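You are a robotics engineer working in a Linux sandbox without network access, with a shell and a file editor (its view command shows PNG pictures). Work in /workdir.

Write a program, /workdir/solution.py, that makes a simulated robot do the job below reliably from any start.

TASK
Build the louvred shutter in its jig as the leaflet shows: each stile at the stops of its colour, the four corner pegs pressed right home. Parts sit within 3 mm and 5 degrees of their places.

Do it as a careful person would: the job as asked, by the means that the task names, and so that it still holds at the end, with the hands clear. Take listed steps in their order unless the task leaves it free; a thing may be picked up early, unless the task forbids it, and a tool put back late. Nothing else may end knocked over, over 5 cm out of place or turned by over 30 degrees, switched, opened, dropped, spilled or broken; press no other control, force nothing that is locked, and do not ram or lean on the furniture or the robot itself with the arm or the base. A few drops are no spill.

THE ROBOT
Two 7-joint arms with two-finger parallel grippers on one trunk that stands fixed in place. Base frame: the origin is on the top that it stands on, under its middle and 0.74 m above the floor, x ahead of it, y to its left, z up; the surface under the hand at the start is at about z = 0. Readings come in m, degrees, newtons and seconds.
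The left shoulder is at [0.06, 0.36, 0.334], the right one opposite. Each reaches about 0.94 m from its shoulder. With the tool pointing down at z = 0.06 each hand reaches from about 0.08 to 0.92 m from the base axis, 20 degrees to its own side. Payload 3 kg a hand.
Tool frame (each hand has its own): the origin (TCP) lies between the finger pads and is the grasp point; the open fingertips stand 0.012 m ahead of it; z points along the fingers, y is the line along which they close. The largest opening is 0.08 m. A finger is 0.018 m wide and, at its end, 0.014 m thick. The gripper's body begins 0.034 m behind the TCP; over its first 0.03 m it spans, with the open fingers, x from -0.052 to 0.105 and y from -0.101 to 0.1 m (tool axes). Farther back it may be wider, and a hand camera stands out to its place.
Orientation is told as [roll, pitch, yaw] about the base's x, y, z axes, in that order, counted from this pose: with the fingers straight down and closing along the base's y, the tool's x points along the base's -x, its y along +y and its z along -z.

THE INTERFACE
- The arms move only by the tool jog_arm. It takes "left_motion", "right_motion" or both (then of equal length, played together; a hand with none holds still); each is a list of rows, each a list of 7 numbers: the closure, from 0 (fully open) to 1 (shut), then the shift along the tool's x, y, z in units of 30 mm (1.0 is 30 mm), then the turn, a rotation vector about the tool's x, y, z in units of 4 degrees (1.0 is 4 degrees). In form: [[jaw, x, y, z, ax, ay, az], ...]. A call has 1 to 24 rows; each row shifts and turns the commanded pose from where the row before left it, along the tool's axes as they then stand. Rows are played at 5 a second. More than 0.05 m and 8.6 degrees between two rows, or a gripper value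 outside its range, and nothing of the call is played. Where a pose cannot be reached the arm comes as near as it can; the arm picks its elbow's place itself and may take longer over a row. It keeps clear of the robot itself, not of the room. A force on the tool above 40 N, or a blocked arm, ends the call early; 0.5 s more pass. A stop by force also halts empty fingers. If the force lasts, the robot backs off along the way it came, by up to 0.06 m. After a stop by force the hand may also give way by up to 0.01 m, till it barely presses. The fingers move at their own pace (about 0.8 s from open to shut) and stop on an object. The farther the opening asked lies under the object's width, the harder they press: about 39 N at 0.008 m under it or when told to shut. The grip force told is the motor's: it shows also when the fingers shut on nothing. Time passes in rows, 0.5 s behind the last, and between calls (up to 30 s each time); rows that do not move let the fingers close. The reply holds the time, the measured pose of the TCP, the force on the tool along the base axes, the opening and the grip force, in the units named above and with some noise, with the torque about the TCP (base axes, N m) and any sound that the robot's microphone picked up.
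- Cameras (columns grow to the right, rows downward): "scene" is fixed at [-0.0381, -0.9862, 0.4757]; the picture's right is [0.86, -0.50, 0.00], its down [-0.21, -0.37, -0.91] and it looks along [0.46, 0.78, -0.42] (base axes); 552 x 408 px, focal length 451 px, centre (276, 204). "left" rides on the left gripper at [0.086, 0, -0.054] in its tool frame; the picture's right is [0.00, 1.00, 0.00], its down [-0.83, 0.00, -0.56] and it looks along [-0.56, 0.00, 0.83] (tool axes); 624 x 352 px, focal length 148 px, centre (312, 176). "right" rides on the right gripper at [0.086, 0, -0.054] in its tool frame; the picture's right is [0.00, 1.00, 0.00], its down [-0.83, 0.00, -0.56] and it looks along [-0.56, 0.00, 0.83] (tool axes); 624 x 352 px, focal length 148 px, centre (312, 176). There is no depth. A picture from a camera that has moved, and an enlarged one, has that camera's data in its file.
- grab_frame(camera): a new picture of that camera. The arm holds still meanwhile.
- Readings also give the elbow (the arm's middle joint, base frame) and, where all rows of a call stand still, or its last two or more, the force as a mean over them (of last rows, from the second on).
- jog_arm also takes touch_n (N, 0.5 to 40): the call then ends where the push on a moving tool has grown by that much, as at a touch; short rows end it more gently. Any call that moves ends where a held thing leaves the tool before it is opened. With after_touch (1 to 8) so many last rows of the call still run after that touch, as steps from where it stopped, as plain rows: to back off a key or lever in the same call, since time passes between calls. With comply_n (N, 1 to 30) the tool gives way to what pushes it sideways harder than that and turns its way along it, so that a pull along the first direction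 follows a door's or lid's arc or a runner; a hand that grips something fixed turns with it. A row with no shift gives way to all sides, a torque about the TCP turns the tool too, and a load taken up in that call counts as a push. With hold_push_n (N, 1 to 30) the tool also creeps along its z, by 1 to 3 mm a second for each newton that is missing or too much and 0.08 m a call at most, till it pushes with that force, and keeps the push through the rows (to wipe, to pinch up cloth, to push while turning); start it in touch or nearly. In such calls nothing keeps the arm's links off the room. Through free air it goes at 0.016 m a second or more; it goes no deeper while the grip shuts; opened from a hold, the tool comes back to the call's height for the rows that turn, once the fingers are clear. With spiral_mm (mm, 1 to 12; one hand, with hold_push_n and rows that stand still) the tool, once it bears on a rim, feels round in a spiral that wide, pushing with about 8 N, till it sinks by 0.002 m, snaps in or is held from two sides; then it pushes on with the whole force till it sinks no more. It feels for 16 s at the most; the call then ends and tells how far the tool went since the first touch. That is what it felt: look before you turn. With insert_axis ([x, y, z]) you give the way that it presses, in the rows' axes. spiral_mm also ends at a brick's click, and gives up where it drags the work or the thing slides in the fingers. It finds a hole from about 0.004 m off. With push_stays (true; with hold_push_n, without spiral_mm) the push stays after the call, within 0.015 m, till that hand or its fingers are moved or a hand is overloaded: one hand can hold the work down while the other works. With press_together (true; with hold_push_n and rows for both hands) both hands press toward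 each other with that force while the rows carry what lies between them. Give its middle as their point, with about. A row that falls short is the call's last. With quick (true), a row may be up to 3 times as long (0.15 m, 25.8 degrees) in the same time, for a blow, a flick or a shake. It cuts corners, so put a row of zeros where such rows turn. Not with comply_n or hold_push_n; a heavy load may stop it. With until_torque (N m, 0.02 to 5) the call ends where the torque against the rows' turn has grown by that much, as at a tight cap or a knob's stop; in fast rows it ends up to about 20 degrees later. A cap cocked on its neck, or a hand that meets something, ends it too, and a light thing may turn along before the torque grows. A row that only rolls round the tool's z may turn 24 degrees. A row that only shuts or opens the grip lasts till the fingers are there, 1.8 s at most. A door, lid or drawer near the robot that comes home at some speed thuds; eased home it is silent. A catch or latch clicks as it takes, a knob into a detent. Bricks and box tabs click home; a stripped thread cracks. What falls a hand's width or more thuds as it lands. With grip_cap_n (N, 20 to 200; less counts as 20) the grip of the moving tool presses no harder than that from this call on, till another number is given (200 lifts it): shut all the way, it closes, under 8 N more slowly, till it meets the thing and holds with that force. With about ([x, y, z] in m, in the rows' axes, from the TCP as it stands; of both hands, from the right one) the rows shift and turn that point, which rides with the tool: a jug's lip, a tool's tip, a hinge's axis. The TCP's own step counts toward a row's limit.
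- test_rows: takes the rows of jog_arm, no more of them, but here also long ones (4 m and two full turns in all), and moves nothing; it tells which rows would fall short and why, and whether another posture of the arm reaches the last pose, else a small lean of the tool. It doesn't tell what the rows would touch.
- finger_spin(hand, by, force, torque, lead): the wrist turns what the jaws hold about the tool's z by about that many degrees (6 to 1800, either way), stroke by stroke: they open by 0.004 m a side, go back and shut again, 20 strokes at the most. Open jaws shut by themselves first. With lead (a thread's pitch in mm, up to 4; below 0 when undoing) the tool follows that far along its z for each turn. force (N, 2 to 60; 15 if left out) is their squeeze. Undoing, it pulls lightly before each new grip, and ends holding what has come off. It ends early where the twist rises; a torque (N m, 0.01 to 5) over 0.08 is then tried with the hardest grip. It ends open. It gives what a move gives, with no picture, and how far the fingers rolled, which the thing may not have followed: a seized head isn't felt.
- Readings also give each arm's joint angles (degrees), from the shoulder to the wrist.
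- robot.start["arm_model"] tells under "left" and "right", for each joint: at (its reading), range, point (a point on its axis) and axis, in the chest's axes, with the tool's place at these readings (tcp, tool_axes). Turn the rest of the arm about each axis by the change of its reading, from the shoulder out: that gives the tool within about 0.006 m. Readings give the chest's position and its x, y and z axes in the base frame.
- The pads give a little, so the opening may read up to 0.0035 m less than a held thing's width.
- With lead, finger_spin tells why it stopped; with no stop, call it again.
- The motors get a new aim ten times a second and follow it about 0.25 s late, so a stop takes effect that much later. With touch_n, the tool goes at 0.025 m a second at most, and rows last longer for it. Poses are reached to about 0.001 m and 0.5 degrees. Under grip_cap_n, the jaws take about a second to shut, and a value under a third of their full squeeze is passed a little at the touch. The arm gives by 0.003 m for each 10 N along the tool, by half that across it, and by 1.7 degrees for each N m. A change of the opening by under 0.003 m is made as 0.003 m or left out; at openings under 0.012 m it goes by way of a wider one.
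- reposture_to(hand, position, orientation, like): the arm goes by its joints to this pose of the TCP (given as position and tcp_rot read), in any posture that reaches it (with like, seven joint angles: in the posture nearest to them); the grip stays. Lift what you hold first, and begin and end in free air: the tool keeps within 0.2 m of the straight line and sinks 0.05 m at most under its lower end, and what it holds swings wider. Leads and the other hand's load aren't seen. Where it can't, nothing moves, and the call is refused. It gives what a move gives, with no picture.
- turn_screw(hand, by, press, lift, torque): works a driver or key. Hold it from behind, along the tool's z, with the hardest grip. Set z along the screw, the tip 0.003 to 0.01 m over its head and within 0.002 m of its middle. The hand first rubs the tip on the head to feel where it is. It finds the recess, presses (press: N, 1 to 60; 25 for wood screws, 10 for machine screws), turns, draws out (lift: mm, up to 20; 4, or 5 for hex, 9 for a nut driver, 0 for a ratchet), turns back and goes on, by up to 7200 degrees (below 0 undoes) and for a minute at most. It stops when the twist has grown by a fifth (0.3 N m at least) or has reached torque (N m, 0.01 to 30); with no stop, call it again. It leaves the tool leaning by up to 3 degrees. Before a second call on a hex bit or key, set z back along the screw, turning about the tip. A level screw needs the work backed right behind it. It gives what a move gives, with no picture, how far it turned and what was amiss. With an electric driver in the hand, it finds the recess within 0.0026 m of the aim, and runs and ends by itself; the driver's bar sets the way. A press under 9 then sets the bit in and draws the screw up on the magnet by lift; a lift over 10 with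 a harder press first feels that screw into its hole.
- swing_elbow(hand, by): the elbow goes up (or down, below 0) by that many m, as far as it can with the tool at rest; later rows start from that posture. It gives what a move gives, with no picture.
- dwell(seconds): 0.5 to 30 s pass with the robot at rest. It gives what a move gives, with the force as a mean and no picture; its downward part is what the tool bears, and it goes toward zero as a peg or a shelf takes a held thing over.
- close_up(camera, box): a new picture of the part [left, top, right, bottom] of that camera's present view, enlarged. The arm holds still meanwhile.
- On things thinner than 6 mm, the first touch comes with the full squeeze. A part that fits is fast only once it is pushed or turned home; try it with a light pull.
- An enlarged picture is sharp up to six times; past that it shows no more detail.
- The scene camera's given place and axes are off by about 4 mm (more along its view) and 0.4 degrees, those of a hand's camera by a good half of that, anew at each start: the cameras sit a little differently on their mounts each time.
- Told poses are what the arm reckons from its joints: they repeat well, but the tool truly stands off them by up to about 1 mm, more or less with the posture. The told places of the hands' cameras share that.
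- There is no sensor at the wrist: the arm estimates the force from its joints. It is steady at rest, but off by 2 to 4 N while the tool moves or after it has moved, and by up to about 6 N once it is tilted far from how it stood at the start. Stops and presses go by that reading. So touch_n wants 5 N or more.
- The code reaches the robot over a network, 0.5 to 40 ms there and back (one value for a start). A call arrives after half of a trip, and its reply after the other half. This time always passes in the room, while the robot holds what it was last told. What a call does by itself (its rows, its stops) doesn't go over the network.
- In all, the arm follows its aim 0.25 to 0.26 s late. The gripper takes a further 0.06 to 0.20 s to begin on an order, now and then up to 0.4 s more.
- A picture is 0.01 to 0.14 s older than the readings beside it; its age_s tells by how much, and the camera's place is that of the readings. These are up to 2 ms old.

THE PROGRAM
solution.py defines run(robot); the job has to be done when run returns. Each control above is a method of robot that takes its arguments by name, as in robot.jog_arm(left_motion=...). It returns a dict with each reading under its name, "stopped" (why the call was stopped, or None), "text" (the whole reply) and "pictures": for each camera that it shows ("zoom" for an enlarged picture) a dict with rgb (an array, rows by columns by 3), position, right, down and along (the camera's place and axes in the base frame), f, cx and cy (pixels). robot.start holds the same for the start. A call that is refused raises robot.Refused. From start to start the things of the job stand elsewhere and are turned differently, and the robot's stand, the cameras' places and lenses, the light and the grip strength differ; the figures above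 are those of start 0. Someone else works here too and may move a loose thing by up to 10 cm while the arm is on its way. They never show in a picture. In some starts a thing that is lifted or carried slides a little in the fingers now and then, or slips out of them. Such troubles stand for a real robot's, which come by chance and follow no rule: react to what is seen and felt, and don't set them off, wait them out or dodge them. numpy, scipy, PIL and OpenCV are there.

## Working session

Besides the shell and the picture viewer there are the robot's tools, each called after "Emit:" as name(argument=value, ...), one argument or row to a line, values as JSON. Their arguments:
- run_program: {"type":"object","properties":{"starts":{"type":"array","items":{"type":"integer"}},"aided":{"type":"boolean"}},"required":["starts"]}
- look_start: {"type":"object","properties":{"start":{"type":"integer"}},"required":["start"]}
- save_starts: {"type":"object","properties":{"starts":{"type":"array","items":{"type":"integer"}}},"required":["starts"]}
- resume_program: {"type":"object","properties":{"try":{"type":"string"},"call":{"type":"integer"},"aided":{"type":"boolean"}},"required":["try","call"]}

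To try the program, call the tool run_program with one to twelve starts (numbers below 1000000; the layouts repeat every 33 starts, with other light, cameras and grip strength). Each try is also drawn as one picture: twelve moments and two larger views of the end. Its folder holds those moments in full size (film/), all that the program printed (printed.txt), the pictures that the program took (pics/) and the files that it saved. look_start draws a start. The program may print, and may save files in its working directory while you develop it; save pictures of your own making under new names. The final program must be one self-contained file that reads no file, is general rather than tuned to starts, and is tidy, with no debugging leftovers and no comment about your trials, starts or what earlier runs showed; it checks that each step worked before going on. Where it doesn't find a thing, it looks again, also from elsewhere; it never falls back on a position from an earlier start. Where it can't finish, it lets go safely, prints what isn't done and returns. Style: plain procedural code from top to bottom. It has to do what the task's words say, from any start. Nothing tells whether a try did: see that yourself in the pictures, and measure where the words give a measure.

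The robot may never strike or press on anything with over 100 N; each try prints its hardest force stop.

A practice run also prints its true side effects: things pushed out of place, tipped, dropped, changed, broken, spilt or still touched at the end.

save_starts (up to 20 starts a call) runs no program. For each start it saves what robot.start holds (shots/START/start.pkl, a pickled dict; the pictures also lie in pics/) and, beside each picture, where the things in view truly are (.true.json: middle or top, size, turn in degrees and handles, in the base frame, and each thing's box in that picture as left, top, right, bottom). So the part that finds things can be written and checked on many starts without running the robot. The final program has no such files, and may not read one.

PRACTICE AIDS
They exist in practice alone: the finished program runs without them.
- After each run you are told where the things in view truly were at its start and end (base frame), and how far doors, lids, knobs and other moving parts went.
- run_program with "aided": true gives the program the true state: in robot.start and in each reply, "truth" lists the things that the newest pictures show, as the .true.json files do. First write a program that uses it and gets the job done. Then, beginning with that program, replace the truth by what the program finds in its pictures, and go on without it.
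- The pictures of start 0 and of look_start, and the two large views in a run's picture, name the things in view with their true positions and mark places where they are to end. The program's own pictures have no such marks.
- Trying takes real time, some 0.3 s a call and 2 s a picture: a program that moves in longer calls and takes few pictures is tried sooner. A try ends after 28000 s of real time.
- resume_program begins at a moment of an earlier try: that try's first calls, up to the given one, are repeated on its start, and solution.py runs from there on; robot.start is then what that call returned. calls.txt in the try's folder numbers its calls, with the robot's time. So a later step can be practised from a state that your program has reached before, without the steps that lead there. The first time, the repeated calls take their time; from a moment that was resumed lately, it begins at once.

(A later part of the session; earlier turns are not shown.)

```bash
cd /workdir && wc -l src/*.py && cat src/00_head.py src/10_geometry.py src/20_models.py
```

```text
   27 src/00_head.py
  135 src/10_geometry.py
  153 src/20_models.py
  217 src/30_vision.py
  104 src/40_motion.py
  241 src/50_planning.py
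  204 src/60_finding.py
  313 src/70_job.py
 1394 total
import itertools

import cv2
import numpy as np
from scipy.spatial.transform import Rotation

DOWN = np.diag([-1.0, 1.0, -1.0, 1.0])
WIDE = 0.08
EDGE_STEP = 5.0
EDGE_NOISE = 1.5
PLATE, STOPS, HOLDERS = 0.012, 0.059, 0.025
BENCH_DEPTH = 0.79
GROOVE_SLANT = 35.0
GROOVE_LENGTH = 0.0328
GROOVE_MOUTHS = 0.0041 + 0.032 * np.arange(-3, 4)
SLAT_TILT = 21.0
ON_TOP = (0.02, 0.02, 0.001, 0.1, 0.1, 5)
STATIONS = [("left", 0.32, 0.4), ("left", 0.46, 0.42), ("right", 0.3, -0.38), ("right", 0.55, -0.38), ("right", 0.42, -0.1),
            ("left", 0.3, 0.55), ("right", 0.36, -0.53), ("right", 0.64, -0.45), ("left", 0.6, 0.48), ("left", 0.36, 0.25),
            ("right", 0.3, -0.25), ("left", 0.22, 0.05)]
SIDE = {"left": 1, "right": -1}
OTHER = {"left": "right", "right": "left"}
UPRIGHT = np.eye(4)
NOW, AIM, JAWS, SPAN, LENS, MOUNT, GAIN, SHOULDER, JIG = {}, {}, {}, {}, {}, {}, {}, {}, {}
PARTS, FIXED, RACKS = [], [], []


# ---------------------------------------------------------------- poses and solids

def shift(x=0.0, y=0.0, z=0.0):
    pose = np.eye(4)
    pose[:3, 3] = x, y, z
    return pose


def turn(axis, degrees):
    pose = np.eye(4)
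    pose[:3, :3] = Rotation.from_euler(axis, degrees, degrees=True).as_matrix()
    return pose


def twist(x):
    """The pose for a shift (m) and a rotation vector (rad)."""
    pose = shift(*x[:3])
    pose[:3, :3] = cv2.Rodrigues(np.array(x[3:6], float))[0]
    return pose


def inverse(pose):
    back = np.eye(4)
    back[:3, :3] = pose[:3, :3].T
    back[:3, 3] = -pose[:3, :3].T @ pose[:3, 3]
    return back


def apply(pose, points):
    return np.asarray(points, float) @ pose[:3, :3].T + pose[:3, 3]


def difference(first, second):
    """Shift and rotation vector, in base axes, that lead from the first pose to the second."""
    spin = Rotation.from_matrix(second[:3, :3] @ first[:3, :3].T).as_rotvec()
    return np.r_[second[:3, 3] - first[:3, 3], spin]


def nudged(pose, change):
    """The pose shifted, and turned about its own origin, in base axes."""
    moved = twist(change)
    moved[:3, 3] += pose[:3, 3]
    moved[:3, :3] = moved[:3, :3] @ pose[:3, :3]
    return moved


def apart(first, second):
    """Distance (m) and angle (degrees) between two poses."""
    change = difference(first, second)
    return np.linalg.norm(change[:3]), np.degrees(np.linalg.norm(change[3:]))


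def heading(pose):
    return np.degrees(np.arctan2(pose[1, 0], pose[0, 0]))


def block(low, high, chamfer=0.0):
    """A box as half spaces (normal, offset); its top edges may be chamfered."""
    planes = [np.r_[axis, high[i]] for i, axis in enumerate(np.eye(3))]
    planes += [np.r_[-axis, -low[i]] for i, axis in enumerate(np.eye(3))]
    if chamfer:
        planes += [(planes[i] + planes[2] - [0, 0, 0, chamfer]) / np.sqrt(2) for i in (0, 1, 3, 4)]
    return np.array(planes)


def placed(solids, pose):
    moved = []
    for planes in solids:
        normals = planes[:, :3] @ pose[:3, :3].T
        moved.append(np.c_[normals, planes[:, 3] + normals @ pose[:3, 3]])
    return moved


def hidden(points, eye, solids):
    """Which of the points have a solid between them and the eye."""
    blocked = np.zeros(len(points), bool)
    rays = eye - points
    for planes in solids:
        height = points @ planes[:, :3].T - planes[:, 3] + 0.0001
        rate = rays @ planes[:, :3].T + 1e-12
        crossing = -height / rate
        enter = np.where(rate < 0, crossing, 0.0).max(1).clip(0)
        leave = np.where(rate > 0, crossing, 1.0).min(1).clip(None, 1)
        blocked |= enter < leave
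    return blocked


def clearance(points, solids):
    """Lower bound of the distance from the points to the solids; negative inside."""
    return min([(points @ p[:, :3].T - p[:, 3]).max(1).min() for p in solids], default=1.0)


def chain(points, closed=False):
    points = list(points) + (list(points[:1]) if closed else [])
    return list(zip(points[:-1], points[1:]))


def corners(low, high, z, inset=0.0):
    x0, y0, x1, y1 = low[0] + inset, low[1] + inset, high[0] - inset, high[1] - inset
    return [(x0, y0, z), (x1, y0, z), (x1, y1, z), (x0, y1, z)]


def block_edges(low, high, chamfer=0.0):
    foot, brow = corners(low, high, low[2]), corners(low, high, high[2] - chamfer)
    edges = chain(foot, True) + chain(brow, True) + list(zip(foot, brow))
    if chamfer:
        edges += chain(corners(low, high, high[2], chamfer), True)
    return edges


def profile_edges(profile, half_width):
    """Edges of an (x, z) outline drawn out along y."""
    near, far = ([(x, side * half_width, z) for x, z in profile] for side in (-1, 1))
    return chain(near, True) + chain(far, True) + list(zip(near, far))


def ring(x, y, z, radius):
    angles = np.arange(20) * np.pi / 10
    radius /= np.cos(np.pi / 20)
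    return chain([(x + radius * np.cos(a), y + radius * np.sin(a), z) for a in angles], True)


def shape(edges, solids, spacing=0.003):
    """A model: points along its edges, their directions, and its solids."""
    points, directions, numbers = [], [], []
    for number, (start, end) in enumerate(np.array(edges, float)):
        length = np.linalg.norm(end - start)
        count = max(1, int(round(length / spacing)))
        points += [start + (end - start) * (i + 0.5) / count for i in range(count)]
        directions += [(end - start) / length] * count
        numbers += [number] * count
    return dict(points=np.array(points), directions=np.array(directions), numbers=np.array(numbers),
                hull=np.vstack([np.reshape(edges, (-1, 3))[::2], points[::4]]), solids=solids)


# ---------------------------------------------------------------- the kit
# Every part has its origin under its middle, x along its length and z up.
# A probe is (colour, weight, z, x0, x1, y0, y1): a patch that should show that colour, or should not.

def outline_probes(colour, z, half_length, half_width):
    sides = [(colour, -0.2, z, -half_length, half_length, y - 0.003, y + 0.003)
             for y in (-half_width - 0.005, half_width + 0.005)]
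    ends = [(colour, weight, z, side * x - 0.006, side * x + 0.006, -half_width, half_width)
            for side in (-1, 1) for x, weight in ((half_length + 0.007, -0.12), (half_length - 0.007, 0.12))]
    return [(colour, 1.0, z, -half_length, half_length, -half_width, half_width)] + sides + ends


def stile_model(colour, side):
    """The grooves are cut into the face toward side * y."""
    profile = [(0.17, 0), (0.17, 0.01), (0.1295, 0.01), (0.1295, 0.035)]
    edges = profile_edges(profile + [(-x, z) for x, z in profile[::-1]], 0.018)
    edges += ring(0.15, 0, 0.01, 0.00425) + ring(-0.15, 0, 0.01, 0.00425)
    slope = -np.array([np.sin(np.radians(GROOVE_SLANT)), 0, np.cos(np.radians(GROOVE_SLANT))])
    for x in GROOVE_MOUTHS:
        mouth = np.array([(x - 0.0043, side * 0.018, 0.035), (x - 0.0043, side * 0.009, 0.035),
                          (x + 0.0043, side * 0.009, 0.035), (x + 0.0043, side * 0.018, 0.035)])
        edges += chain([mouth[0] + 0.028 * slope, *mouth, mouth[3] + 0.033 * slope])
    edges += [((-0.025, side * y, 0.035), (0.025, side * y, 0.035)) for y in (-0.014, 0.004)]
    edges += [((x, -side * 0.01, 0.035), (x, 0, 0.035)) for x in (-0.03, 0.03)]
    solids = [block((-0.17, -0.018, 0), (0.17, 0.018, 0.01)), block((-0.1295, -0.018, 0), (0.1295, 0.018, 0.035))]
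    probes = [(colour, 1.0, 0.035, -0.029, 0.029, -side * 0.005 - 0.008, -side * 0.005 + 0.008),
              ("wood", 0.3, 0.035, -0.03, 0.03, side * 0.01 - 0.005, side * 0.01 + 0.005)]
    probes += [("wood", 0.5, 0.035, x - 0.047, x + 0.047, -0.017, 0.017) for x in (-0.08, 0.08)]
    leans = [shift(y=side * 0.018) @ turn("x", -side * angle) @ shift(y=-side * 0.018) for angle in (0, 3, 6, 9)]
    return dict(shape(edges, solids), probes=probes, size=(0.34, 0.036, 0.035), period=360, turns=leans,
                colour="wood", rolls=(0, 90, -90), alike=[UPRIGHT])


def rail_model():
    profile = [(0.0785, 0), (0.0785, 0.01), (0.115, 0.01), (0.115, 0.035), (0.0785, 0.035), (0.0785, 0.045)]
    edges = profile_edges(profile + [(-x, z) for x, z in profile[::-1]], 0.02)
    edges += ring(0.097, 0, 0.035, 0.00455) + ring(-0.097, 0, 0.035, 0.00455)
    solids = [block((-0.115, -0.02, 0.01), (0.115, 0.02, 0.035)), block((-0.0785, -0.02, 0), (0.0785, 0.02, 0.045))]
    return dict(shape(edges, solids), probes=outline_probes("wood", 0.04, 0.115, 0.02),
                size=(0.23, 0.04, 0.045), period=180, turns=[UPRIGHT, turn("z", 180)],
                colour="wood", rolls=(0, 90), alike=[UPRIGHT, turn("x", 180)])


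def strip_model():
    low, high = (-0.17, -0.018, 0), (0.17, 0.018, 0.01)
    edges = block_edges(low, high) + ring(0.15, 0, 0.01, 0.00455) + ring(-0.15, 0, 0.01, 0.00455)
    return dict(shape(edges, [block(low, high)]), probes=outline_probes("wood", 0.01, 0.17, 0.018),
                size=(0.34, 0.036, 0.01), period=180, turns=[UPRIGHT, turn("z", 180)],
                colour="wood", rolls=(0,), alike=[UPRIGHT, turn("x", 180)])


def slat_edges(half_length):
    lines = [(y, z) for y in (-0.00304, 0.00304) for z in (0.001, 0.029)] + [(-0.002, 0.03), (0.002, 0.03)]
    return [((-half_length, y, z), (half_length, y, z)) for y, z in lines]


def slat_model():
    edges = slat_edges(0.085)
    for x in (-0.087, 0.087):
        edges += chain([(x, y, 0.0285) for y in np.linspace(-0.002, 0.002, 13)])
        edges += [((x, y, 0.002), (x, y, 0.028)) for y in (-0.003, 0.003)]
    return dict(shape(edges, [block((-0.087, -0.003, 0), (0.087, 0.003, 0.03), 0.0015)], 0.002),
                probes=outline_probes("pale", 0.03, 0.087, 0.003),
                size=(0.174, 0.006, 0.03), period=180, turns=[UPRIGHT, turn("z", 180)],
                colour="pale", rolls=(90, 45, -45, 0), alike=[UPRIGHT, turn("x", 180)], level=0.008,
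                holder=[block((x - 0.009, -0.019, -0.008), (x + 0.009, 0.019, 0.011)) for x in (-0.06, 0.06)])


def flat_slat_model(eye=(0, 0.1, 0)):
    """A slat that lies on a face: its ends, and the outline that is seen from the eye, a place in its frame."""
    section = np.array([(a * y, 0.015 + b * z) for y, z in ((0.003, 0.013), (0.0007, 0.015)) for a in (-1, 1) for b in (-1, 1)])
    rays = (section - eye[1:]) @ (1, 1j)
    outer = section[np.argsort(np.angle(rays / rays.mean()))[[0, -1]]]
    edges = [((-0.085, y, z), (0.085, y, z)) for y, z in outer]
    edges += [((x, y, 0.002), (x, y, 0.028)) for x in (-0.087, 0.087) for y in (-0.003, 0.003)]
    return dict(shape(edges, [block((-0.087, -0.003, 0.0015), (0.087, 0.003, 0.0285))], 0.002), outline=flat_slat_model)


def peg_model(eye=(0.1, 0, 0.1)):
    """Its edges are the outline that is seen from the eye, a place in the peg's frame."""
    bearing, half = np.arctan2(eye[1], eye[0]), np.arccos(0.004 / max(np.hypot(*eye[:2]), 0.005))
    toward = np.array([np.cos(bearing), np.sin(bearing), 0])
    edges = [edge for z, radius in ((0.06, 0.0039), (0, 0.002)) for edge in ring(0, 0, z, radius)
             if np.mean(edge, 0) @ toward * np.sign(eye[2] - z) < 0.2 * radius]
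    edges += [[(0.004 * np.cos(a), 0.004 * np.sin(a), z) for z in (0.007, 0.059)] for a in (bearing - half, bearing + half)]
    sides = np.array([(1, 0, 0, 0.0037), (0.949, 0, -0.316, 0.0018), (0, 0, 1, 0.06), (0, 0, -1, 0)])
    solid = np.vstack([placed([sides], turn("z", a))[0] for a in range(0, 360, 30)])
    probes = [("peg", 1.0, z, -0.002, 0.002, -0.002, 0.002) for z in (0.028, 0.038, 0.048, 0.059)]
    return dict(shape(edges, [solid], 0.0015), probes=probes, size=(0.008, 0.008, 0.06), period=1,
                turns=[turn("z", a) for a in range(0, 360, 30)], outline=peg_model,
                colour="peg", rolls=(0,), alike=[turn("z", a) for a in range(0, 360, 2)], level=0.004,
                holder=[block((-0.025, -0.025, -0.004), (0.025, 0.025, 0.019))],
                hull=np.vstack([corners((-0.003, -0.003), (0.003, 0.003), z) for z in np.linspace(0, 0.06, 7)]))


def jig_model():
    """Its x leads from the red stops to the blue ones."""
    low, high = (-0.1346, -0.1896, 0), (0.1346, 0.1896, PLATE)
    edges = chain(corners(low, high, PLATE), True) + chain(corners((-0.0772, -0.1258), (0.0772, 0.1258), 0.017), True)
    solids, probes = [block(low, high), block((-0.0785, -0.127, 0), (0.0785, 0.127, 0.017), 0.0013)], []
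    for mirror in ((1, 1, 1), (1, -1, 1), (-1, 1, 1), (-1, -1, 1)):
        for wall in ((0.085, 0.1705, PLATE), (0.133, 0.1881, STOPS)), ((0.1155, 0.13, PLATE), (0.133, 0.1705, STOPS)):
            low, high = np.sort(np.multiply(wall, mirror), axis=0)
            edges += block_edges(low, high - (0, 0, 0.0042)) + chain(corners(low, high, STOPS, 0.003), True)
            solids.append(block(low, high, 0.0042))
            probes.append(("blue" if mirror[0] > 0 else "red", 1.0, STOPS, low[0], high[0], low[1], high[1]))
    return dict(shape(edges, solids, 0.004), probes=probes, period=360)


def leaflet_model():
    """Its origin is the middle of the board's foot; the board leans back along x."""
    lean = turn("y", 30)
    edges = chain(apply(lean, [(0, -0.21, 0), (0, 0.21, 0), (0, 0.21, 0.304), (0, -0.21, 0.304)]), True)
    face = placed([np.array([[-1.0, 0, 0, 0]])], lean)[0]
    solids = [np.vstack([block((0, -0.21, 0), (0.195, 0.21, 0.266)), face])]
    probes = [("white", 2.0, 0.0, 0.002, 0.014, -0.2, 0.2), ("white", -2.0, 0.0, -0.014, -0.002, -0.2, 0.2)]
    for x, _, z in apply(lean, [(0, 0, up) for up in (0.02, 0.08, 0.14)]):
        probes += [("white", weight, z, x - 0.004, x + 0.004, side * y - 0.008, side * y + 0.008)
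                   for side in (-1, 1) for y, weight in ((0.2, 0.5), (0.22, -0.5))]
        probes.append(("white", 1.0, z, x - 0.01, x + 0.01, -0.2, 0.2))
    return dict(shape(edges, solids, 0.006), probes=probes, period=360)


MODELS = {"blue stile": stile_model("blue", -1), "red stile": stile_model("red", 1), "rail": rail_model(),
          "cover strip": strip_model(), "slat": slat_model(), "flat slat": flat_slat_model(),
          "louvre": shape(slat_edges(0.076), slat_model()["solids"]), "peg": peg_model(),
          "jig": jig_model(), "leaflet": leaflet_model()}

GRIPS = {"blue stile": (0.031, 0.0145 + 0.032 * np.arange(-3, 3)),
         "red stile": (0.031, 0.0145 + 0.032 * np.arange(-3, 3)),
         "rail": (0.04, 0.015 * np.arange(-4, 5)),
         "cover strip": (0.0135, 0.02 * np.arange(-4, 5)),
         "slat": (0.032, (-0.015, 0.0, 0.015)),
         "peg": (0.061, (0.0,))}

SIDE_GRIPS = {"blue stile": (0.013, (-0.04, 0.04, -0.06, 0.06)), "red stile": (0.013, (-0.04, 0.04, -0.06, 0.06)),
              "rail": (0.015, (-0.04, 0.04, -0.06, 0.06)), "cover strip": (0.013, (-0.06, 0.06)),
              "slat": (0.01, (-0.045, 0.045, -0.06, 0.06, -0.076, 0.076)), "peg": (0.009, (0.011, 0.018))}

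FEEDS = {"blue stile": (0.051, -0.001, 0.0015), "red stile": (0.051, -0.001, 0.0015), "rail": (0.041, -0.001, 0.0015),
         "cover strip": (0.016, -0.001, 0.0015), "slat": (0.014, 0.0, 0.002), "peg": (0.046, 0.003, 0.009)}

HOSTS = {"slat": ("blue stile", "red stile"), "peg": ("cover strip",)}

SEATS = ([("blue stile", shift(0.097, 0, PLATE) @ turn("z", -90)),
          ("red stile", shift(-0.097, 0, PLATE) @ turn("z", -90))]
         + [("rail", shift(0, y, PLATE)) for y in (0.15, -0.15)]
         + [("slat", shift(0, -x, PLATE + 0.035) @ turn("x", GROOVE_SLANT) @ shift(z=-GROOVE_LENGTH))
            for x in GROOVE_MOUTHS]
         + [("cover strip", shift(x, 0, PLATE + 0.035) @ turn("z", -90)) for x in (0.097, -0.097)]
         + [("peg", shift(x, y, PLATE + 0.003)) for y in (0.15, -0.15) for x in (0.097, -0.097)])
```

```bash
cd /workdir && cat src/30_vision.py src/40_motion.py
```

```text
# ---------------------------------------------------------------- fitting models to pictures

def camera(view):
    return view["told"] @ MOUNT[view["hand"]]


def pixels(view, points):
    """Array coordinates of points that are given in the camera's frame."""
    return points[..., :2] / np.maximum(points[..., 2:], 1e-4) * view["f"] + view["centre"]


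def project(view, points):
    return pixels(view, apply(inverse(camera(view)), points))


def unproject(view, spots, z):
    """Where the rays through these pixels meet the level z."""
    eye = camera(view)
    flat = (np.atleast_2d(spots) - view["centre"]) / view["f"]
    rays = np.c_[flat, np.ones(len(flat))] @ eye[:3, :3].T
    return eye[:3, 3] + rays * ((z - eye[2, 3]) / np.minimum(rays[:, 2:], -1e-3))


def sample(image, spots):
    spots = spots.astype(np.float32)
    return cv2.remap(image, spots[..., 0], spots[..., 1], cv2.INTER_LINEAR, borderMode=cv2.BORDER_REPLICATE)


def gripper_solids(opening, margin):
    solids = [block((-0.034, -0.105, -0.12), (0.034, 0.105, -0.036 + margin))]
    for pose in (np.eye(4), turn("z", 180)):
        inner, wide = opening / 2 - 0.0005, 0.0095 + margin
        solids += placed([block((-wide, inner, -0.011), (wide, opening / 2 + 0.015 + margin, 0.0115 + margin)),
                          block((-wide - 0.002, inner + 0.006, -0.05),
                                (wide + 0.002, opening / 2 + 0.028 + margin, -0.008))], pose)
    return solids


def in_sight(view, points, solids, border=4):
    """Which of these points of the base frame the picture shows."""
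    eye = camera(view)
    local = apply(inverse(eye), points)
    spots = pixels(view, local)
    size = np.array(view["image"].shape[1::-1])
    shown = (local[:, 2] > 0.02) & (spots > border).all(1) & (spots < size - 1 - border).all(1)
    own = placed(gripper_solids(view["opening"], 0.002), view["tool"])
    shown[shown] = ~hidden(points[shown], eye[:3, 3], list(solids) + own)
    return shown


def match_edges(view, model, pose, solids, reach):
    """For each visible edge point of the model, the colour steps near it in the picture (reach in m)."""
    if "outline" in model:
        model = model["outline"](apply(inverse(pose), camera(view)[:3, 3]))
    shown = np.flatnonzero(in_sight(view, apply(pose, model["points"]), placed(model["solids"], pose) + solids))
    if len(shown) < 3:
        return None
    relative = inverse(camera(view)) @ pose
    local = apply(relative, model["points"][shown])
    spots = pixels(view, local)
    scale = view["f"] / local[:, 2]
    along = pixels(view, local + 1e-4 * model["directions"][shown] @ relative[:3, :3].T) - spots
    length = np.linalg.norm(along, axis=1)
    along /= length[:, None] + 1e-12
    across = along[:, ::-1] * [1, -1]

    offsets = spots[None] - spots[:, None]
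    crowded = ((np.abs((offsets * across[:, None]).sum(2)) < 3.0)
               & (np.abs((offsets * along[:, None]).sum(2)) < 18 * length[:, None])
               & (np.abs(along @ along.T) > 0.97)
               & (model["numbers"][shown][None] != model["numbers"][shown][:, None])).any(1)
    span = np.clip(reach * scale, 2.5, 45)
    steps = np.arange(-np.ceil(span.max()) - 2, np.ceil(span.max()) + 3)
    line = spots[:, None] + steps[None, :, None] * across[:, None]
    profile = sum(sample(view["image"], line + k * along[:, None]) for k in (-1.2, 0, 1.2)) / 3
    slope = np.linalg.norm(profile[:, 2:] - profile[:, :-2], axis=2)
    before, here, after = slope[:, :-2], slope[:, 1:-1], slope[:, 2:]
    where = steps[2:-2] + 0.5 * (before - after) / np.minimum(before - 2 * here + after, -1e-6)
    strength = np.where((here > before) & (here >= after) & (np.abs(where) < span[:, None]), here, 0)
    best = np.argsort(-strength, axis=1)[:, :3]
    strength, where = np.take_along_axis(strength, best, 1), np.take_along_axis(where, best, 1)
    found = (strength > EDGE_STEP) & (strength > 0.25 * strength[:, :1])
    targets = np.where(found, (spots * across).sum(1)[:, None] + where, 1e4)
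    weight = np.clip(strength / 25, 0.2, 1) * np.where(crowded, 0.1, 1.0)[:, None]
    weight *= np.clip(length / (0.6e-4 * scale), 0.1, 1)[:, None]
    return dict(view=view, points=model["points"][shown], across=across, targets=targets, weight=weight,
                scale=scale, crosswise=np.abs(model["directions"][shown, np.argmax(model.get("size", 0))]) < 0.8)


def misfit(match, relative):
    """Signed pixel distances from the projected edge points to their candidate steps."""
    spots = pixels(match["view"], apply(relative, match["points"]))
    return (spots * match["across"]).sum(1)[:, None] - match["targets"]


def adjust(matches, relative, x, spread, width):
    """Robust least squares over x; relative(x, view) is the model's pose in that camera's frame."""
    for narrowing in (1.0, 0.7, 0.5, 0.4):
        normal = np.diag(1 / spread ** 2)
        pull = -x / spread ** 2
        for match in matches:
            errors = misfit(match, relative(x, match["view"]))
            soft = np.maximum(narrowing * width * match["scale"], 0.7)[:, None]
            weights = match["weight"] / (1 + (errors / soft) ** 2) ** 2
            choice = weights.argmax(1)[:, None]
            error = np.take_along_axis(errors, choice, 1)[:, 0]
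            weight = np.take_along_axis(weights, choice, 1)[:, 0] / EDGE_NOISE ** 2
            slopes = np.array([misfit(match, relative(x + 1e-5 * unit, match["view"]))[:, 0] - errors[:, 0]
                               for unit in np.eye(len(x))]) / 1e-5
            normal += (slopes * weight) @ slopes.T
            pull -= slopes @ (weight * error)
        x = x + np.linalg.solve(normal, pull)
    return x


def support(matches, pose):
    """The share of the visible edges that lie on a step of colour: lengthwise or crosswise, whichever is less."""
    if not matches:
        return 0.0
    hits = np.concatenate([np.abs(misfit(m, inverse(camera(m["view"])) @ pose)).min(1)
                           < np.maximum(1.2, 0.0003 * m["scale"]) for m in matches])
    crosswise = np.concatenate([m["crosswise"] for m in matches])
    return min([hits[group].mean() for group in (crosswise, ~crosswise) if group.sum() >= 8], default=0.0)


def fit(views, model, guess, spread, reaches, solids=()):
    """The model's pose near the guess, and its support. The spread (m, degrees) is in the model's axes."""
    spread = np.maximum(np.r_[spread[:3], np.radians(spread[3:])], 1e-6)
    x, matches = np.zeros(6), []
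    for reach in reaches:
        matches = [match_edges(view, model, guess @ twist(x), list(solids), reach) for view in views]
        matches = [match for match in matches if match]
        x = adjust(matches, lambda x, view: inverse(camera(view)) @ guess @ twist(x), x, spread, reach)
    return guess @ twist(x), support(matches, guess @ twist(x))


def ramp(values, low, high):
    return np.clip((values - low) / (high - low), 0, 1)


def colour_map(view, colour):
    """Per pixel: +1 where it has the colour, -1 where not, and 0 where the gripper is in the way."""
    if colour not in view:
        red, green, blue = np.moveaxis(view["image"], 2, 0)
        total = red + green + blue + 6
        warm, yellow, light = 100 * (red - green) / total, 100 * (green - blue) / total, total / np.percentile(total, 45)
        share = {"wood": ramp(warm + 3 * ramp(light, 1.15, 1.5), 6.5, 8.5) * ramp(warm, 22, 16) * ramp(light, 0.85, 1.1),
                 "pale": ramp(warm, -0.5, 1.5) * ramp(warm, 8.5, 6.5) * ramp(yellow, 1.5, 3) * ramp(light, 1.25, 1.6),
                 "peg": ramp(warm, 11, 14) * ramp(warm, 31, 26) * ramp(light, 1.4, 1.1),
                 "red": ramp(warm, 22, 28),
                 "blue": ramp(yellow, -8, -14),
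                 "white": ramp(np.abs(warm), 5, 3) * ramp(light, 1.15, 1.45)}[colour]
        view[colour] = np.float32((2 * share - 1) * free_sight(view))
    return view[colour]


def free_sight(view):
    if "free" not in view:
        height, width = view["image"].shape[:2]
        spots = np.stack(np.meshgrid(np.arange(1.5, width, 4), np.arange(1.5, height, 4)), -1)
        rays = np.c_[(spots.reshape(-1, 2) - view["centre"]) / view["f"], np.ones(spots.size // 2)]
        shown = in_sight(view, apply(camera(view), 0.3 * rays), [], 0).reshape(spots.shape[:2])
        view["free"] = cv2.resize(np.float32(shown), (width, height))
    return view["free"]


def scan(views, model, area, yaws, cell=0.002, count=4, level=0.0):
    """The poses at which the model's colours fit best, with their scores; area is (x0, x1, y0, y1)."""
    found = []
    for yaw in yaws:
        frame = turn("z", yaw)
        rim = apply(inverse(frame), corners(area[::2], area[1::2], 0))[:, :2]
        margin = np.abs([probe[3:] for probe in model["probes"]]).max(0).reshape(2, 2).max(1) + 2 * cell
        origin, pad = rim.min(0), np.ceil(margin / cell).astype(int)
        size = np.ceil((rim.max(0) - origin) / cell).astype(int) + 1
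        sums, score = {}, np.zeros(size[::-1], np.float32)
        for colour, weight, z, x0, x1, y0, y1 in model["probes"]:
            if (colour, z) not in sums:
                plane = frame @ shift(*(origin - pad * cell), z + level)
                sums[colour, z] = cv2.integral(plan_view(views, colour, plane, cell, size + 2 * pad), sdepth=cv2.CV_32F)
            low = np.floor(np.array([x0, y0]) / cell + 1).astype(int) + pad
            high = np.maximum(np.floor(np.array([x1, y1]) / cell + 1).astype(int) + pad, low + 1)
            for sign, column, row in ((1, *low), (1, *high), (-1, low[0], high[1]), (-1, high[0], low[1])):
                score += sign * weight / np.prod(high - low) * sums[colour, z][row:, column:][:size[1], :size[0]]
        score /= sum(abs(probe[1]) for probe in model["probes"])
        rows, columns = np.nonzero((score >= cv2.dilate(score, np.ones((9, 9)))) & (score > 0.1))
        for i in np.argsort(-score[rows, columns])[:4 * count]:
            pose = frame @ shift(*(origin + cell * np.array([columns[i], rows[i]])), level)
            if area[0] <= pose[0, 3] <= area[1] and area[2] <= pose[1, 3] <= area[3]:
                found.append((pose, float(score[rows[i], columns[i]])))
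    best = []
    for pose, score in sorted(found, key=lambda item: -item[1]):
        if len(best) < count and not any(overlaps(model, pose, other) for other, _ in best):
            best.append((pose, score))
    return best


def plan_view(views, colour, plane, cell, size):
    """The pictures' mean colour map, laid onto a level grid."""
    total, seen = 0, 0
    for view in views:
        lens = np.array([[view["f"], 0, view["centre"][0]], [0, view["f"], view["centre"][1]], [0, 0, 1]])
        mapping = lens @ (inverse(camera(view)) @ plane)[:3, [0, 1, 3]] * (cell, cell, 1)
        colours, free = (cv2.warpPerspective(layer, mapping, tuple(map(int, size)),
                                             flags=cv2.INTER_LINEAR | cv2.WARP_INVERSE_MAP)
                         for layer in (colour_map(view, colour), free_sight(view)))
        total, seen = total + colours, seen + free
    return total / np.maximum(seen, 1)


def overlaps(model, pose, other):
    """Whether two poses of a model stand for the same thing."""
    length, width, _ = model.get("size", (0.1, 0.1, 0))
    x, y, _ = apply(inverse(other), pose[:3, 3])
    return abs(x) < length / 2 + 0.008 and abs(y) < width / 2 + 0.008


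# ---------------------------------------------------------------- moving and looking

def note(reply):
    NOW.update({name: value for name, value in reply.items() if name != "pictures"})
    return reply


def tool_pose(hand):
    return shift(*NOW[hand + "_position"]) @ turn("xyz", NOW[hand + "_tcp_rot"]) @ DOWN


def pointing(place, yaw=0.0, pitch=0.0):
    return shift(*place) @ turn("z", yaw) @ turn("y", pitch) @ DOWN


def eased(count):
    """Shares of a way that starts and ends gently, with no step over 1 / count."""
    if count <= 1:
        return [1.0]
    steps = np.r_[0.3, 0.7, np.ones(max(0, int(np.ceil(count)) - 2)), 0.7, 0.3]
    return np.cumsum(steps) / steps.sum()


def straight(start, end, step):
    distance, angle = apart(start, end)
    change = difference(start, end)
    return [nudged(start, change * share) for share in eased(max(distance / step, angle / min(7.0, 600 * step)))]


def play(robot, hand, poses, **options):
    """Take the tool through these poses, one to a row. Gives why it was stopped, or None."""
    for first in range(0, len(poses), 24):
        rows = []
        for pose in poses[first:first + 24]:
            step = inverse(AIM[hand]) @ pose
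            spin = Rotation.from_matrix(step[:3, :3]).as_rotvec(degrees=True)
            rows.append(np.r_[1 - JAWS[hand] / WIDE, step[:3, 3] / 0.03, spin / 4].tolist())
            AIM[hand] = pose
        reply = note(robot.jog_arm(**{hand + "_motion": rows}, **options))
        distance, angle = apart(AIM[hand], tool_pose(hand))
        if reply["stopped"] or distance > 0.005 + 0.0006 * np.linalg.norm(NOW[hand + "_force"]) or angle > 3:
            AIM[hand] = tool_pose(hand)
            return reply["stopped"] or "the arm fell short"
    return None


def move(robot, hand, goal, step=0.03, **options):
    return play(robot, hand, straight(AIM[hand], goal, step) + [goal] * 2, **options)


def settle(robot, hand, goal, tries=4):
    """Trim away what the arm falls short of the goal in free air."""
    move(robot, hand, goal, 0.01)
    for _ in range(tries):
        distance, angle = apart(tool_pose(hand), goal)
        if distance < 0.00045 and angle < 0.3 or distance > 0.005:
            break
        AIM[hand] = nudged(goal, 0.8 * difference(goal, tool_pose(hand)))
        move(robot, hand, goal)
    return apart(tool_pose(hand), goal)[0] < 0.002


def set_jaws(robot, hand, opening):
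    JAWS[hand] = opening
    play(robot, hand, [AIM[hand]] * 4)
    return NOW[hand + "_opening"]


def holds(hand):
    return not JAWS[hand] and -0.004 < NOW[hand + "_opening"] - SPAN.get(hand, WIDE) < 0.002


def picture(robot, hand, points=None, most=6.0):
    """A picture from this hand, enlarged so that it just holds the given points of the base frame."""
    box = [0, 0, 624, 352]
    if points is not None:
        local = apply(inverse(tool_pose(hand) @ LENS[hand]["mount"] @ MOUNT[hand]), np.atleast_2d(points))
        spots = pixels(LENS[hand], local).clip(0, (624, 352))
        low, high = spots.min(0) - 3, spots.max(0) + 3
        half = np.array([312, 176]) * np.clip(((high - low) / (624, 352)).max(), 1 / most, 1)
        middle = ((low + high) / 2).clip(half, (624, 352) - half)
        box = np.round(np.r_[middle - half, middle + half]).astype(int).tolist()
    shot = note(robot.close_up(camera=hand, box=box))["pictures"]["zoom"]
    return as_view(hand, shot)


def as_view(hand, shot):
    told = shift(*shot["position"])
    told[:3, :3] = Rotation.from_matrix(np.c_[shot["right"], shot["down"], shot["along"]]).as_matrix()
    return dict(hand=hand, told=told, f=shot["f"], centre=np.array([shot["cx"], shot["cy"]]) - 0.5,
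                image=cv2.GaussianBlur(np.float32(shot["rgb"] * GAIN.get(hand, 1)), (0, 0), 0.7),
                tool=tool_pose(hand), opening=NOW[hand + "_opening"])


def wake(robot):
    note(robot.start)
    for hand in ("left", "right"):
        view = as_view(hand, robot.grab_frame(camera=hand)["pictures"][hand])
        LENS[hand] = dict(f=view["f"], centre=view["centre"], mount=inverse(view["tool"]) @ view["told"])
        white = np.median(view["image"][315:345, 200:420], axis=(0, 1))
        GAIN[hand] = white.mean() / white
        AIM[hand], JAWS[hand], MOUNT[hand] = tool_pose(hand), WIDE, np.eye(4)
```

```bash
cd /workdir && cat src/50_planning.py
```

```text
# ---------------------------------------------------------------- keeping clear and within reach

def hand_points(opening):
    """Points on the outside of the fingers, the gripper, its camera and the wrist, in the tool's frame."""
    half = opening / 2
    points = [(x, half + y, z) for y in (0.001, 0.0145) for x, z in ((0.006, 0.012), (0.009, 0.009), (0.009, -0.007))]
    points += [(0.011, half + 0.02, -0.018), (0.011, half + 0.026, -0.03)]
    points += [(0.016, y, -0.036) for y in np.linspace(0, 0.092, 9)]
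    points += [(0.016, 0.098, -0.04), (0.018, 0.101, -0.047), (0.02, 0.101, -0.07), (0.02, 0.104, -0.12)]
    points = [(a * x, b * y, z) for x, y, z in points for a in (-1, 1) for b in (-1, 1)]
    points += [(x, y, z) for y in (-0.02, 0, 0.02)
               for x, z in ((-0.052, -0.046), (-0.052, -0.085), (0.074, -0.058), (0.09, -0.048), (0.107, -0.068))]
    points += [(radius * np.cos(a), radius * np.sin(a), z) for a in np.arange(8) * np.pi / 4
               for radius, z in ((0.09, -0.13), (0.06, -0.2), (0.06, -0.29))]
    return np.array(points)


def hand_solids(hand):
    solids = gripper_solids(NOW[hand + "_opening"], 0)[1:]
    solids += [block((-0.021, -0.104, -0.12), (0.021, 0.104, -0.036)), block((-0.052, -0.02, -0.09), (0.107, 0.02, -0.046)),
               block((-0.075, -0.075, -0.3), (0.075, 0.075, -0.1))]
    return placed(solids, tool_pose(hand))


def solids_of(parts):
    return [solid for part in parts for solid in placed(MODELS[part["kind"]]["solids"], part["pose"])]


def surroundings(*without):
    return FIXED + solids_of(part for part in PARTS if not any(part is other for other in without))


def polar(hand, pose):
    """Radius, bearing and height of the tool about the shoulder, its unwrapped yaw, and its lean."""
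    x, y, _ = pose[:3, 3] - SHOULDER[hand]
    bearing = np.degrees(np.arctan2(y, x))
    upright = pose @ DOWN
    yaw = np.degrees(np.arctan2(upright[1, 0] - upright[0, 1], upright[0, 0] + upright[1, 1]))
    middle = bearing - 45 * SIDE[hand]
    yaw = middle + (yaw - middle + 180) % 360 - 180
    lean = Rotation.from_matrix((turn("z", -yaw) @ upright)[:3, :3]).as_rotvec()
    return np.r_[np.hypot(x, y), bearing, pose[2, 3], yaw, lean]


def from_polar(hand, place):
    radius, bearing, z, yaw = place[:4]
    x, y = SHOULDER[hand][:2] + radius * np.array([np.cos(np.radians(bearing)), np.sin(np.radians(bearing))])
    return twist([x, y, z, 0, 0, np.radians(yaw)]) @ twist(np.r_[0, 0, 0, place[4:]]) @ DOWN


def reachable(hand, pose):
    """Whether the arm takes this pose with its elbow up, neither folded shut nor stretched out."""
    inward = SHOULDER[hand] - apply(pose, (0, 0, -0.207))
    toward = inward * (1, 1, 0) - pose[:3, 2] * (pose[:2, 2] @ inward[:2])
    span = np.linalg.norm(inward - 0.088 * toward / np.linalg.norm(toward))
    _, bearing, _, yaw = polar(hand, pose)[:4]
    return 0.224 < span < 0.69 and abs(yaw - bearing + 45 * SIDE[hand]) < 152


def route(hand, start, goal, step, swing, rise, bulge, window):
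    """A way round the shoulder: raised, bulged outward, swinging and turning within windows of its length."""
    first, last = polar(hand, start), polar(hand, goal)
    shares = np.linspace(0, 1, 61)
    places = first + shares[:, None] * (last - first)
    places[:, 3:] = first[3:] + ramp(shares, *window)[:, None] * (last - first)[3:]
    places[:, 1] = first[1] + ramp(shares, *swing) * (last - first)[1]
    places[:, 0] += bulge * np.sin(np.pi * shares)
    if rise is not None:
        places[:, 2] = max(first[2], last[2]) + rise
        places = np.vstack([first, places, last])
    change = np.diff(places, axis=0)
    distance = np.linalg.norm(change[:, :3] * [1, np.radians(places[:, 0].max()), 1], axis=1)
    angle = np.hypot(change[:, 3], np.degrees(np.linalg.norm(change[:, 4:], axis=1)))
    rows = np.r_[0, np.cumsum(np.maximum(distance / step, angle / (190 * step)) + 1e-9)]
    return [from_polar(hand, [np.interp(share * rows[-1], rows, column) for column in places.T])
            for share in eased(rows[-1])]


def travel(robot, hand, goal, load=None):
    """Take the hand, and the part that it carries, to the goal by a free way. Gives why it failed, or None."""
    points, step = hand_points(max(JAWS[hand], NOW[hand + "_opening"])), 0.04
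    if load:
        points, step = np.vstack([points, apply(load["held"], MODELS[load["kind"]]["hull"])]), 0.025
    solids = surroundings(load) + hand_solids(OTHER[hand])
    wanted = min([0.012] + [clearance(apply(pose, points), solids) - 0.001 for pose in (AIM[hand], goal)])
    best, room = None, min(0.002, wanted)
    windows = ((0, 1), (0, 0.6), (0.4, 1))
    for manner in itertools.product(windows, (None, 0, 0.03, 0.08, 0.16), (0, 0.04, -0.05, 0.08, -0.11), windows):
        poses = route(hand, AIM[hand], goal, step, *manner)
        gap = clearance(np.vstack([apply(pose, points) for pose in poses]), solids)
        if gap >= room and all(reachable(hand, pose) for pose in poses[2:-2]):
            best, room = poses, gap
            if gap >= wanted:
                break
    if best is None:
        return "no free way"
    return play(robot, hand, best + [goal] * 2)


def unwind(robot, hand):
    """Turn the upper arm back, in free air, once it has wound itself up."""
    if abs(NOW[hand + "_joint angles"][2]) > 30 and not travel(robot, hand, pointing((0.4, 0.36 * SIDE[hand], 0.2), 0, 15)):
        angles = np.multiply(NOW[hand + "_joint angles"], (0, 0, 0, 1, 0, 1, 0))
        note(robot.reposture_to(hand=hand, position=NOW[hand + "_position"], orientation=NOW[hand + "_tcp_rot"],
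                                like=angles.tolist()))
        AIM[hand] = tool_pose(hand)


def park(robot, hand):
    goal = pointing((0.42, 0.52 * SIDE[hand], 0.32), 0, 15)
    if apart(AIM[hand], goal)[0] > 0.02:
        unwind(robot, hand)
        travel(robot, hand, goal)


def make_room(robot, hand):
    if not holds(OTHER[hand]):
        park(robot, OTHER[hand])


def viewpoints(hand, target, distance, yaws, pitches):
    """Those poses, with the hand's camera that far from the target and aimed at it, that are free and within reach."""
    poses = [pointing((0, 0, 0), yaw, pitch) for yaw in yaws for pitch in pitches]
    poses = [shift(*(target - apply(pose @ LENS[hand]["mount"], (0, 0, distance)))) @ pose for pose in poses]
    return [pose for pose in poses
            if reachable(hand, pose) and clearance(apply(pose, hand_points(WIDE)), surroundings()) > 0.025]


def look_from(robot, hand, target, distance, yaw=0.0, pitch=34.0):
    """Point the hand's camera at the target from that far, at about that pitch. Tells whether it got there."""
    make_room(robot, hand)
    poses = viewpoints(hand, target, distance, [yaw], np.arange(pitch, -12, -6))
    return bool(poses) and not travel(robot, hand, poses[0])


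def look_round(robot, hand, points, distance):
    """Pictures of these points from three sides that lie far apart."""
    def spanned(poses):
        a, b, c = [(pose @ LENS[hand]["mount"])[:3, 3] for pose in poses]
        return np.linalg.norm(np.cross(b - a, c - a))

    make_room(robot, hand)
    unwind(robot, hand)
    poses = viewpoints(hand, np.mean(points, 0), distance, range(-120, 121, 30), (6, 20, 34, 50))
    return [picture(robot, hand, points) for pose in max(itertools.combinations(poses, 3), key=spanned, default=poses)
            if not travel(robot, hand, pose)]


def middle_of(kind):
    return shift(z=MODELS[kind]["size"][2] / 2)


def between_pads(part):
    """The pose that the pads will give the part, rolled upright about its upper edge, and the way to lift it."""
    if part["hand"]:
        return part["pose"], part["pose"][:3, 2]
    height = np.abs(MODELS[part["kind"]]["size"] @ part["lie"][:3, 2])
    top = part["pose"] @ middle_of(part["kind"]) @ part["lie"] @ shift(z=max(0.0, height / 2 - 0.004))
    roll, pitch, yaw = Rotation.from_matrix(top[:3, :3]).as_euler("xyz", degrees=True)
    level = shift(*top[:3, 3]) @ turn("xyz", (np.clip(roll, -15, 15) * (abs(roll) > 8), pitch * part["fallen"], yaw))
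    return level @ inverse(top) @ part["pose"], level[:3, 2]


def meetings(hand, kind, grip):
    """Poses in which this hand can hold out a part that it has taken by its side, with its top toward the other hand."""
    poses, slant = [], np.eye(4)
    for top in (1, -1) if MODELS[kind]["period"] == 180 else (1,):
        rotation, _ = Rotation.align_vectors([(0, SIDE[hand], 1), (0, -SIDE[hand], 1)], [-grip[:3, 2], (0, 0, top)])
        slant[:3, :3] = rotation.as_matrix()
        poses += [shift(0.38, 0, 0.2) @ turn("z", swing) @ turn("y", 20) @ slant @ inverse(middle_of(kind))
                  for swing in (0, -30, 30)]
    return poses


def choose_grip(part, seat):
    """The hand, the tool's pose in the part's frame and the part's turn in its seat; None if nothing fits."""
    kind, tipped = part["kind"], part["lie"] is not UPRIGHT
    height, offsets = (SIDE_GRIPS if tipped else GRIPS)[kind]
    frame = middle_of(kind) @ part["lie"] if tipped else UPRIGHT
    yaws = range(0, 360, 30) if kind == "peg" and not tipped else (0, 180)
    pose, up = between_pads(part)
    options = []
    for hand, offset, yaw, pitch in itertools.product(SIDE, offsets, yaws, (0, 6, 12, 18, 22, 26, 30, -6, -12, -17)):
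        grip = frame @ pointing((offset, 0, height + 0.004 * np.sin(np.radians(abs(pitch)))), yaw, pitch)
        taking = pose @ grip
        if hand == part["hand"] or not all(reachable(hand, shift(*(up * rise)) @ taking) for rise in (0, 0.04, 0.08)):
            continue
        for way in meetings(hand, kind, grip) if tipped else MODELS[kind]["turns"]:
            giving = way @ grip if tipped else entry(kind, JIG[hand] @ seat) @ way @ grip
            if all(reachable(hand, shift(z=rise) @ giving) for rise in (0, 0.06)):
                rolls = [abs(place[3] - place[1] + 30 * SIDE[hand]) for place in (polar(hand, taking), polar(hand, giving))]
                cost = (abs(offset) / 0.02 + max(pitch / 15, -pitch / 6) + (rolls[0] + 1.5 * rolls[1]) / 120
                        + 10 * polar(hand, taking)[0] + (3 * abs(way[0, 2] + giving[0, 2]) if tipped else 40 * abs(way[1, 2])))
                options.append((cost, hand, grip, way, taking, giving))
    solids, best, room = surroundings(part) + RACKS, None, -0.002
    beside = hand_solids(part["hand"]) if part["hand"] else []
    for _, hand, grip, way, taking, giving in sorted(options, key=lambda option: option[0]):
        gap = min(clearance(np.vstack([apply(tool, hand_points(span(part, grip) + spare)) + rise * np.array(away)
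                                       for rise in (0.001, 0.012, 0.024)]), near)
                  for tool, spare, away, near in ((taking, 0.012, up, solids + beside), (giving, 0.007, (0, 0, 1), solids)))
        if gap > room + 0.0003:
            best, room = (hand, grip, way), gap
            if gap > (0.015 if beside else 0.002):
                break
    return best


def span(part, grip):
    return np.linalg.norm(grip[:3, 1] * MODELS[part["kind"]]["size"])


def sliding_way(part, seat):
    """The shortest row of poses through which the part can be slid to where a hand can take it, or None."""
    start = shift(*(part["pose"] @ middle_of(part["kind"]))[:3, 3]) @ turn("z", heading(part["pose"] @ part["lie"]))
    own = inverse(start) @ part["pose"]
    rim = apply(shift(z=0.004) @ own, MODELS[part["kind"]]["hull"])
    solids = [solid for solid in surroundings(part) + RACKS if clearance(start[None, :3, 3], [solid]) < 0.3]
    room = min(0.0, clearance(apply(start, rim), solids)) - 0.0005
    steps = [shift(x) @ turn("z", angle) for angle in (0, -4, 4) for x in (0.012, -0.012)] + [shift(y=y) for y in (0.006, -0.006)]
    ways, seen, tried = [[start]], set(), set()
    for way in itertools.islice(ways, 4000):
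        for pose in [way[-1] @ step for step in steps]:
            place = np.array([pose[0, 3] / 0.006, pose[1, 3] / 0.006, heading(pose) / 8])
            cell, patch = tuple(place.round()), tuple((place / 4).round())
            if cell in seen or abs(pose[1, 3]) > 0.58 or clearance(apply(pose, rim), solids) < room:
                continue
            seen.add(cell)
            ways.append(way + [pose])
            if patch not in tried and all(choose_grip(dict(part, pose=end @ own), seat) for end in ways[-1][-3::2]):
                return ways[-1]
            tried.add(patch)
    return None


def entry(kind, seat):
    """Where a part is let go: a slat steeply in the mouths of its grooves, anything else in its seat."""
    if kind != "slat":
        return seat
    return seat @ shift(z=GROOVE_LENGTH - 0.0055) @ turn("x", SLAT_TILT - GROOVE_SLANT) @ shift(z=-0.003)
```

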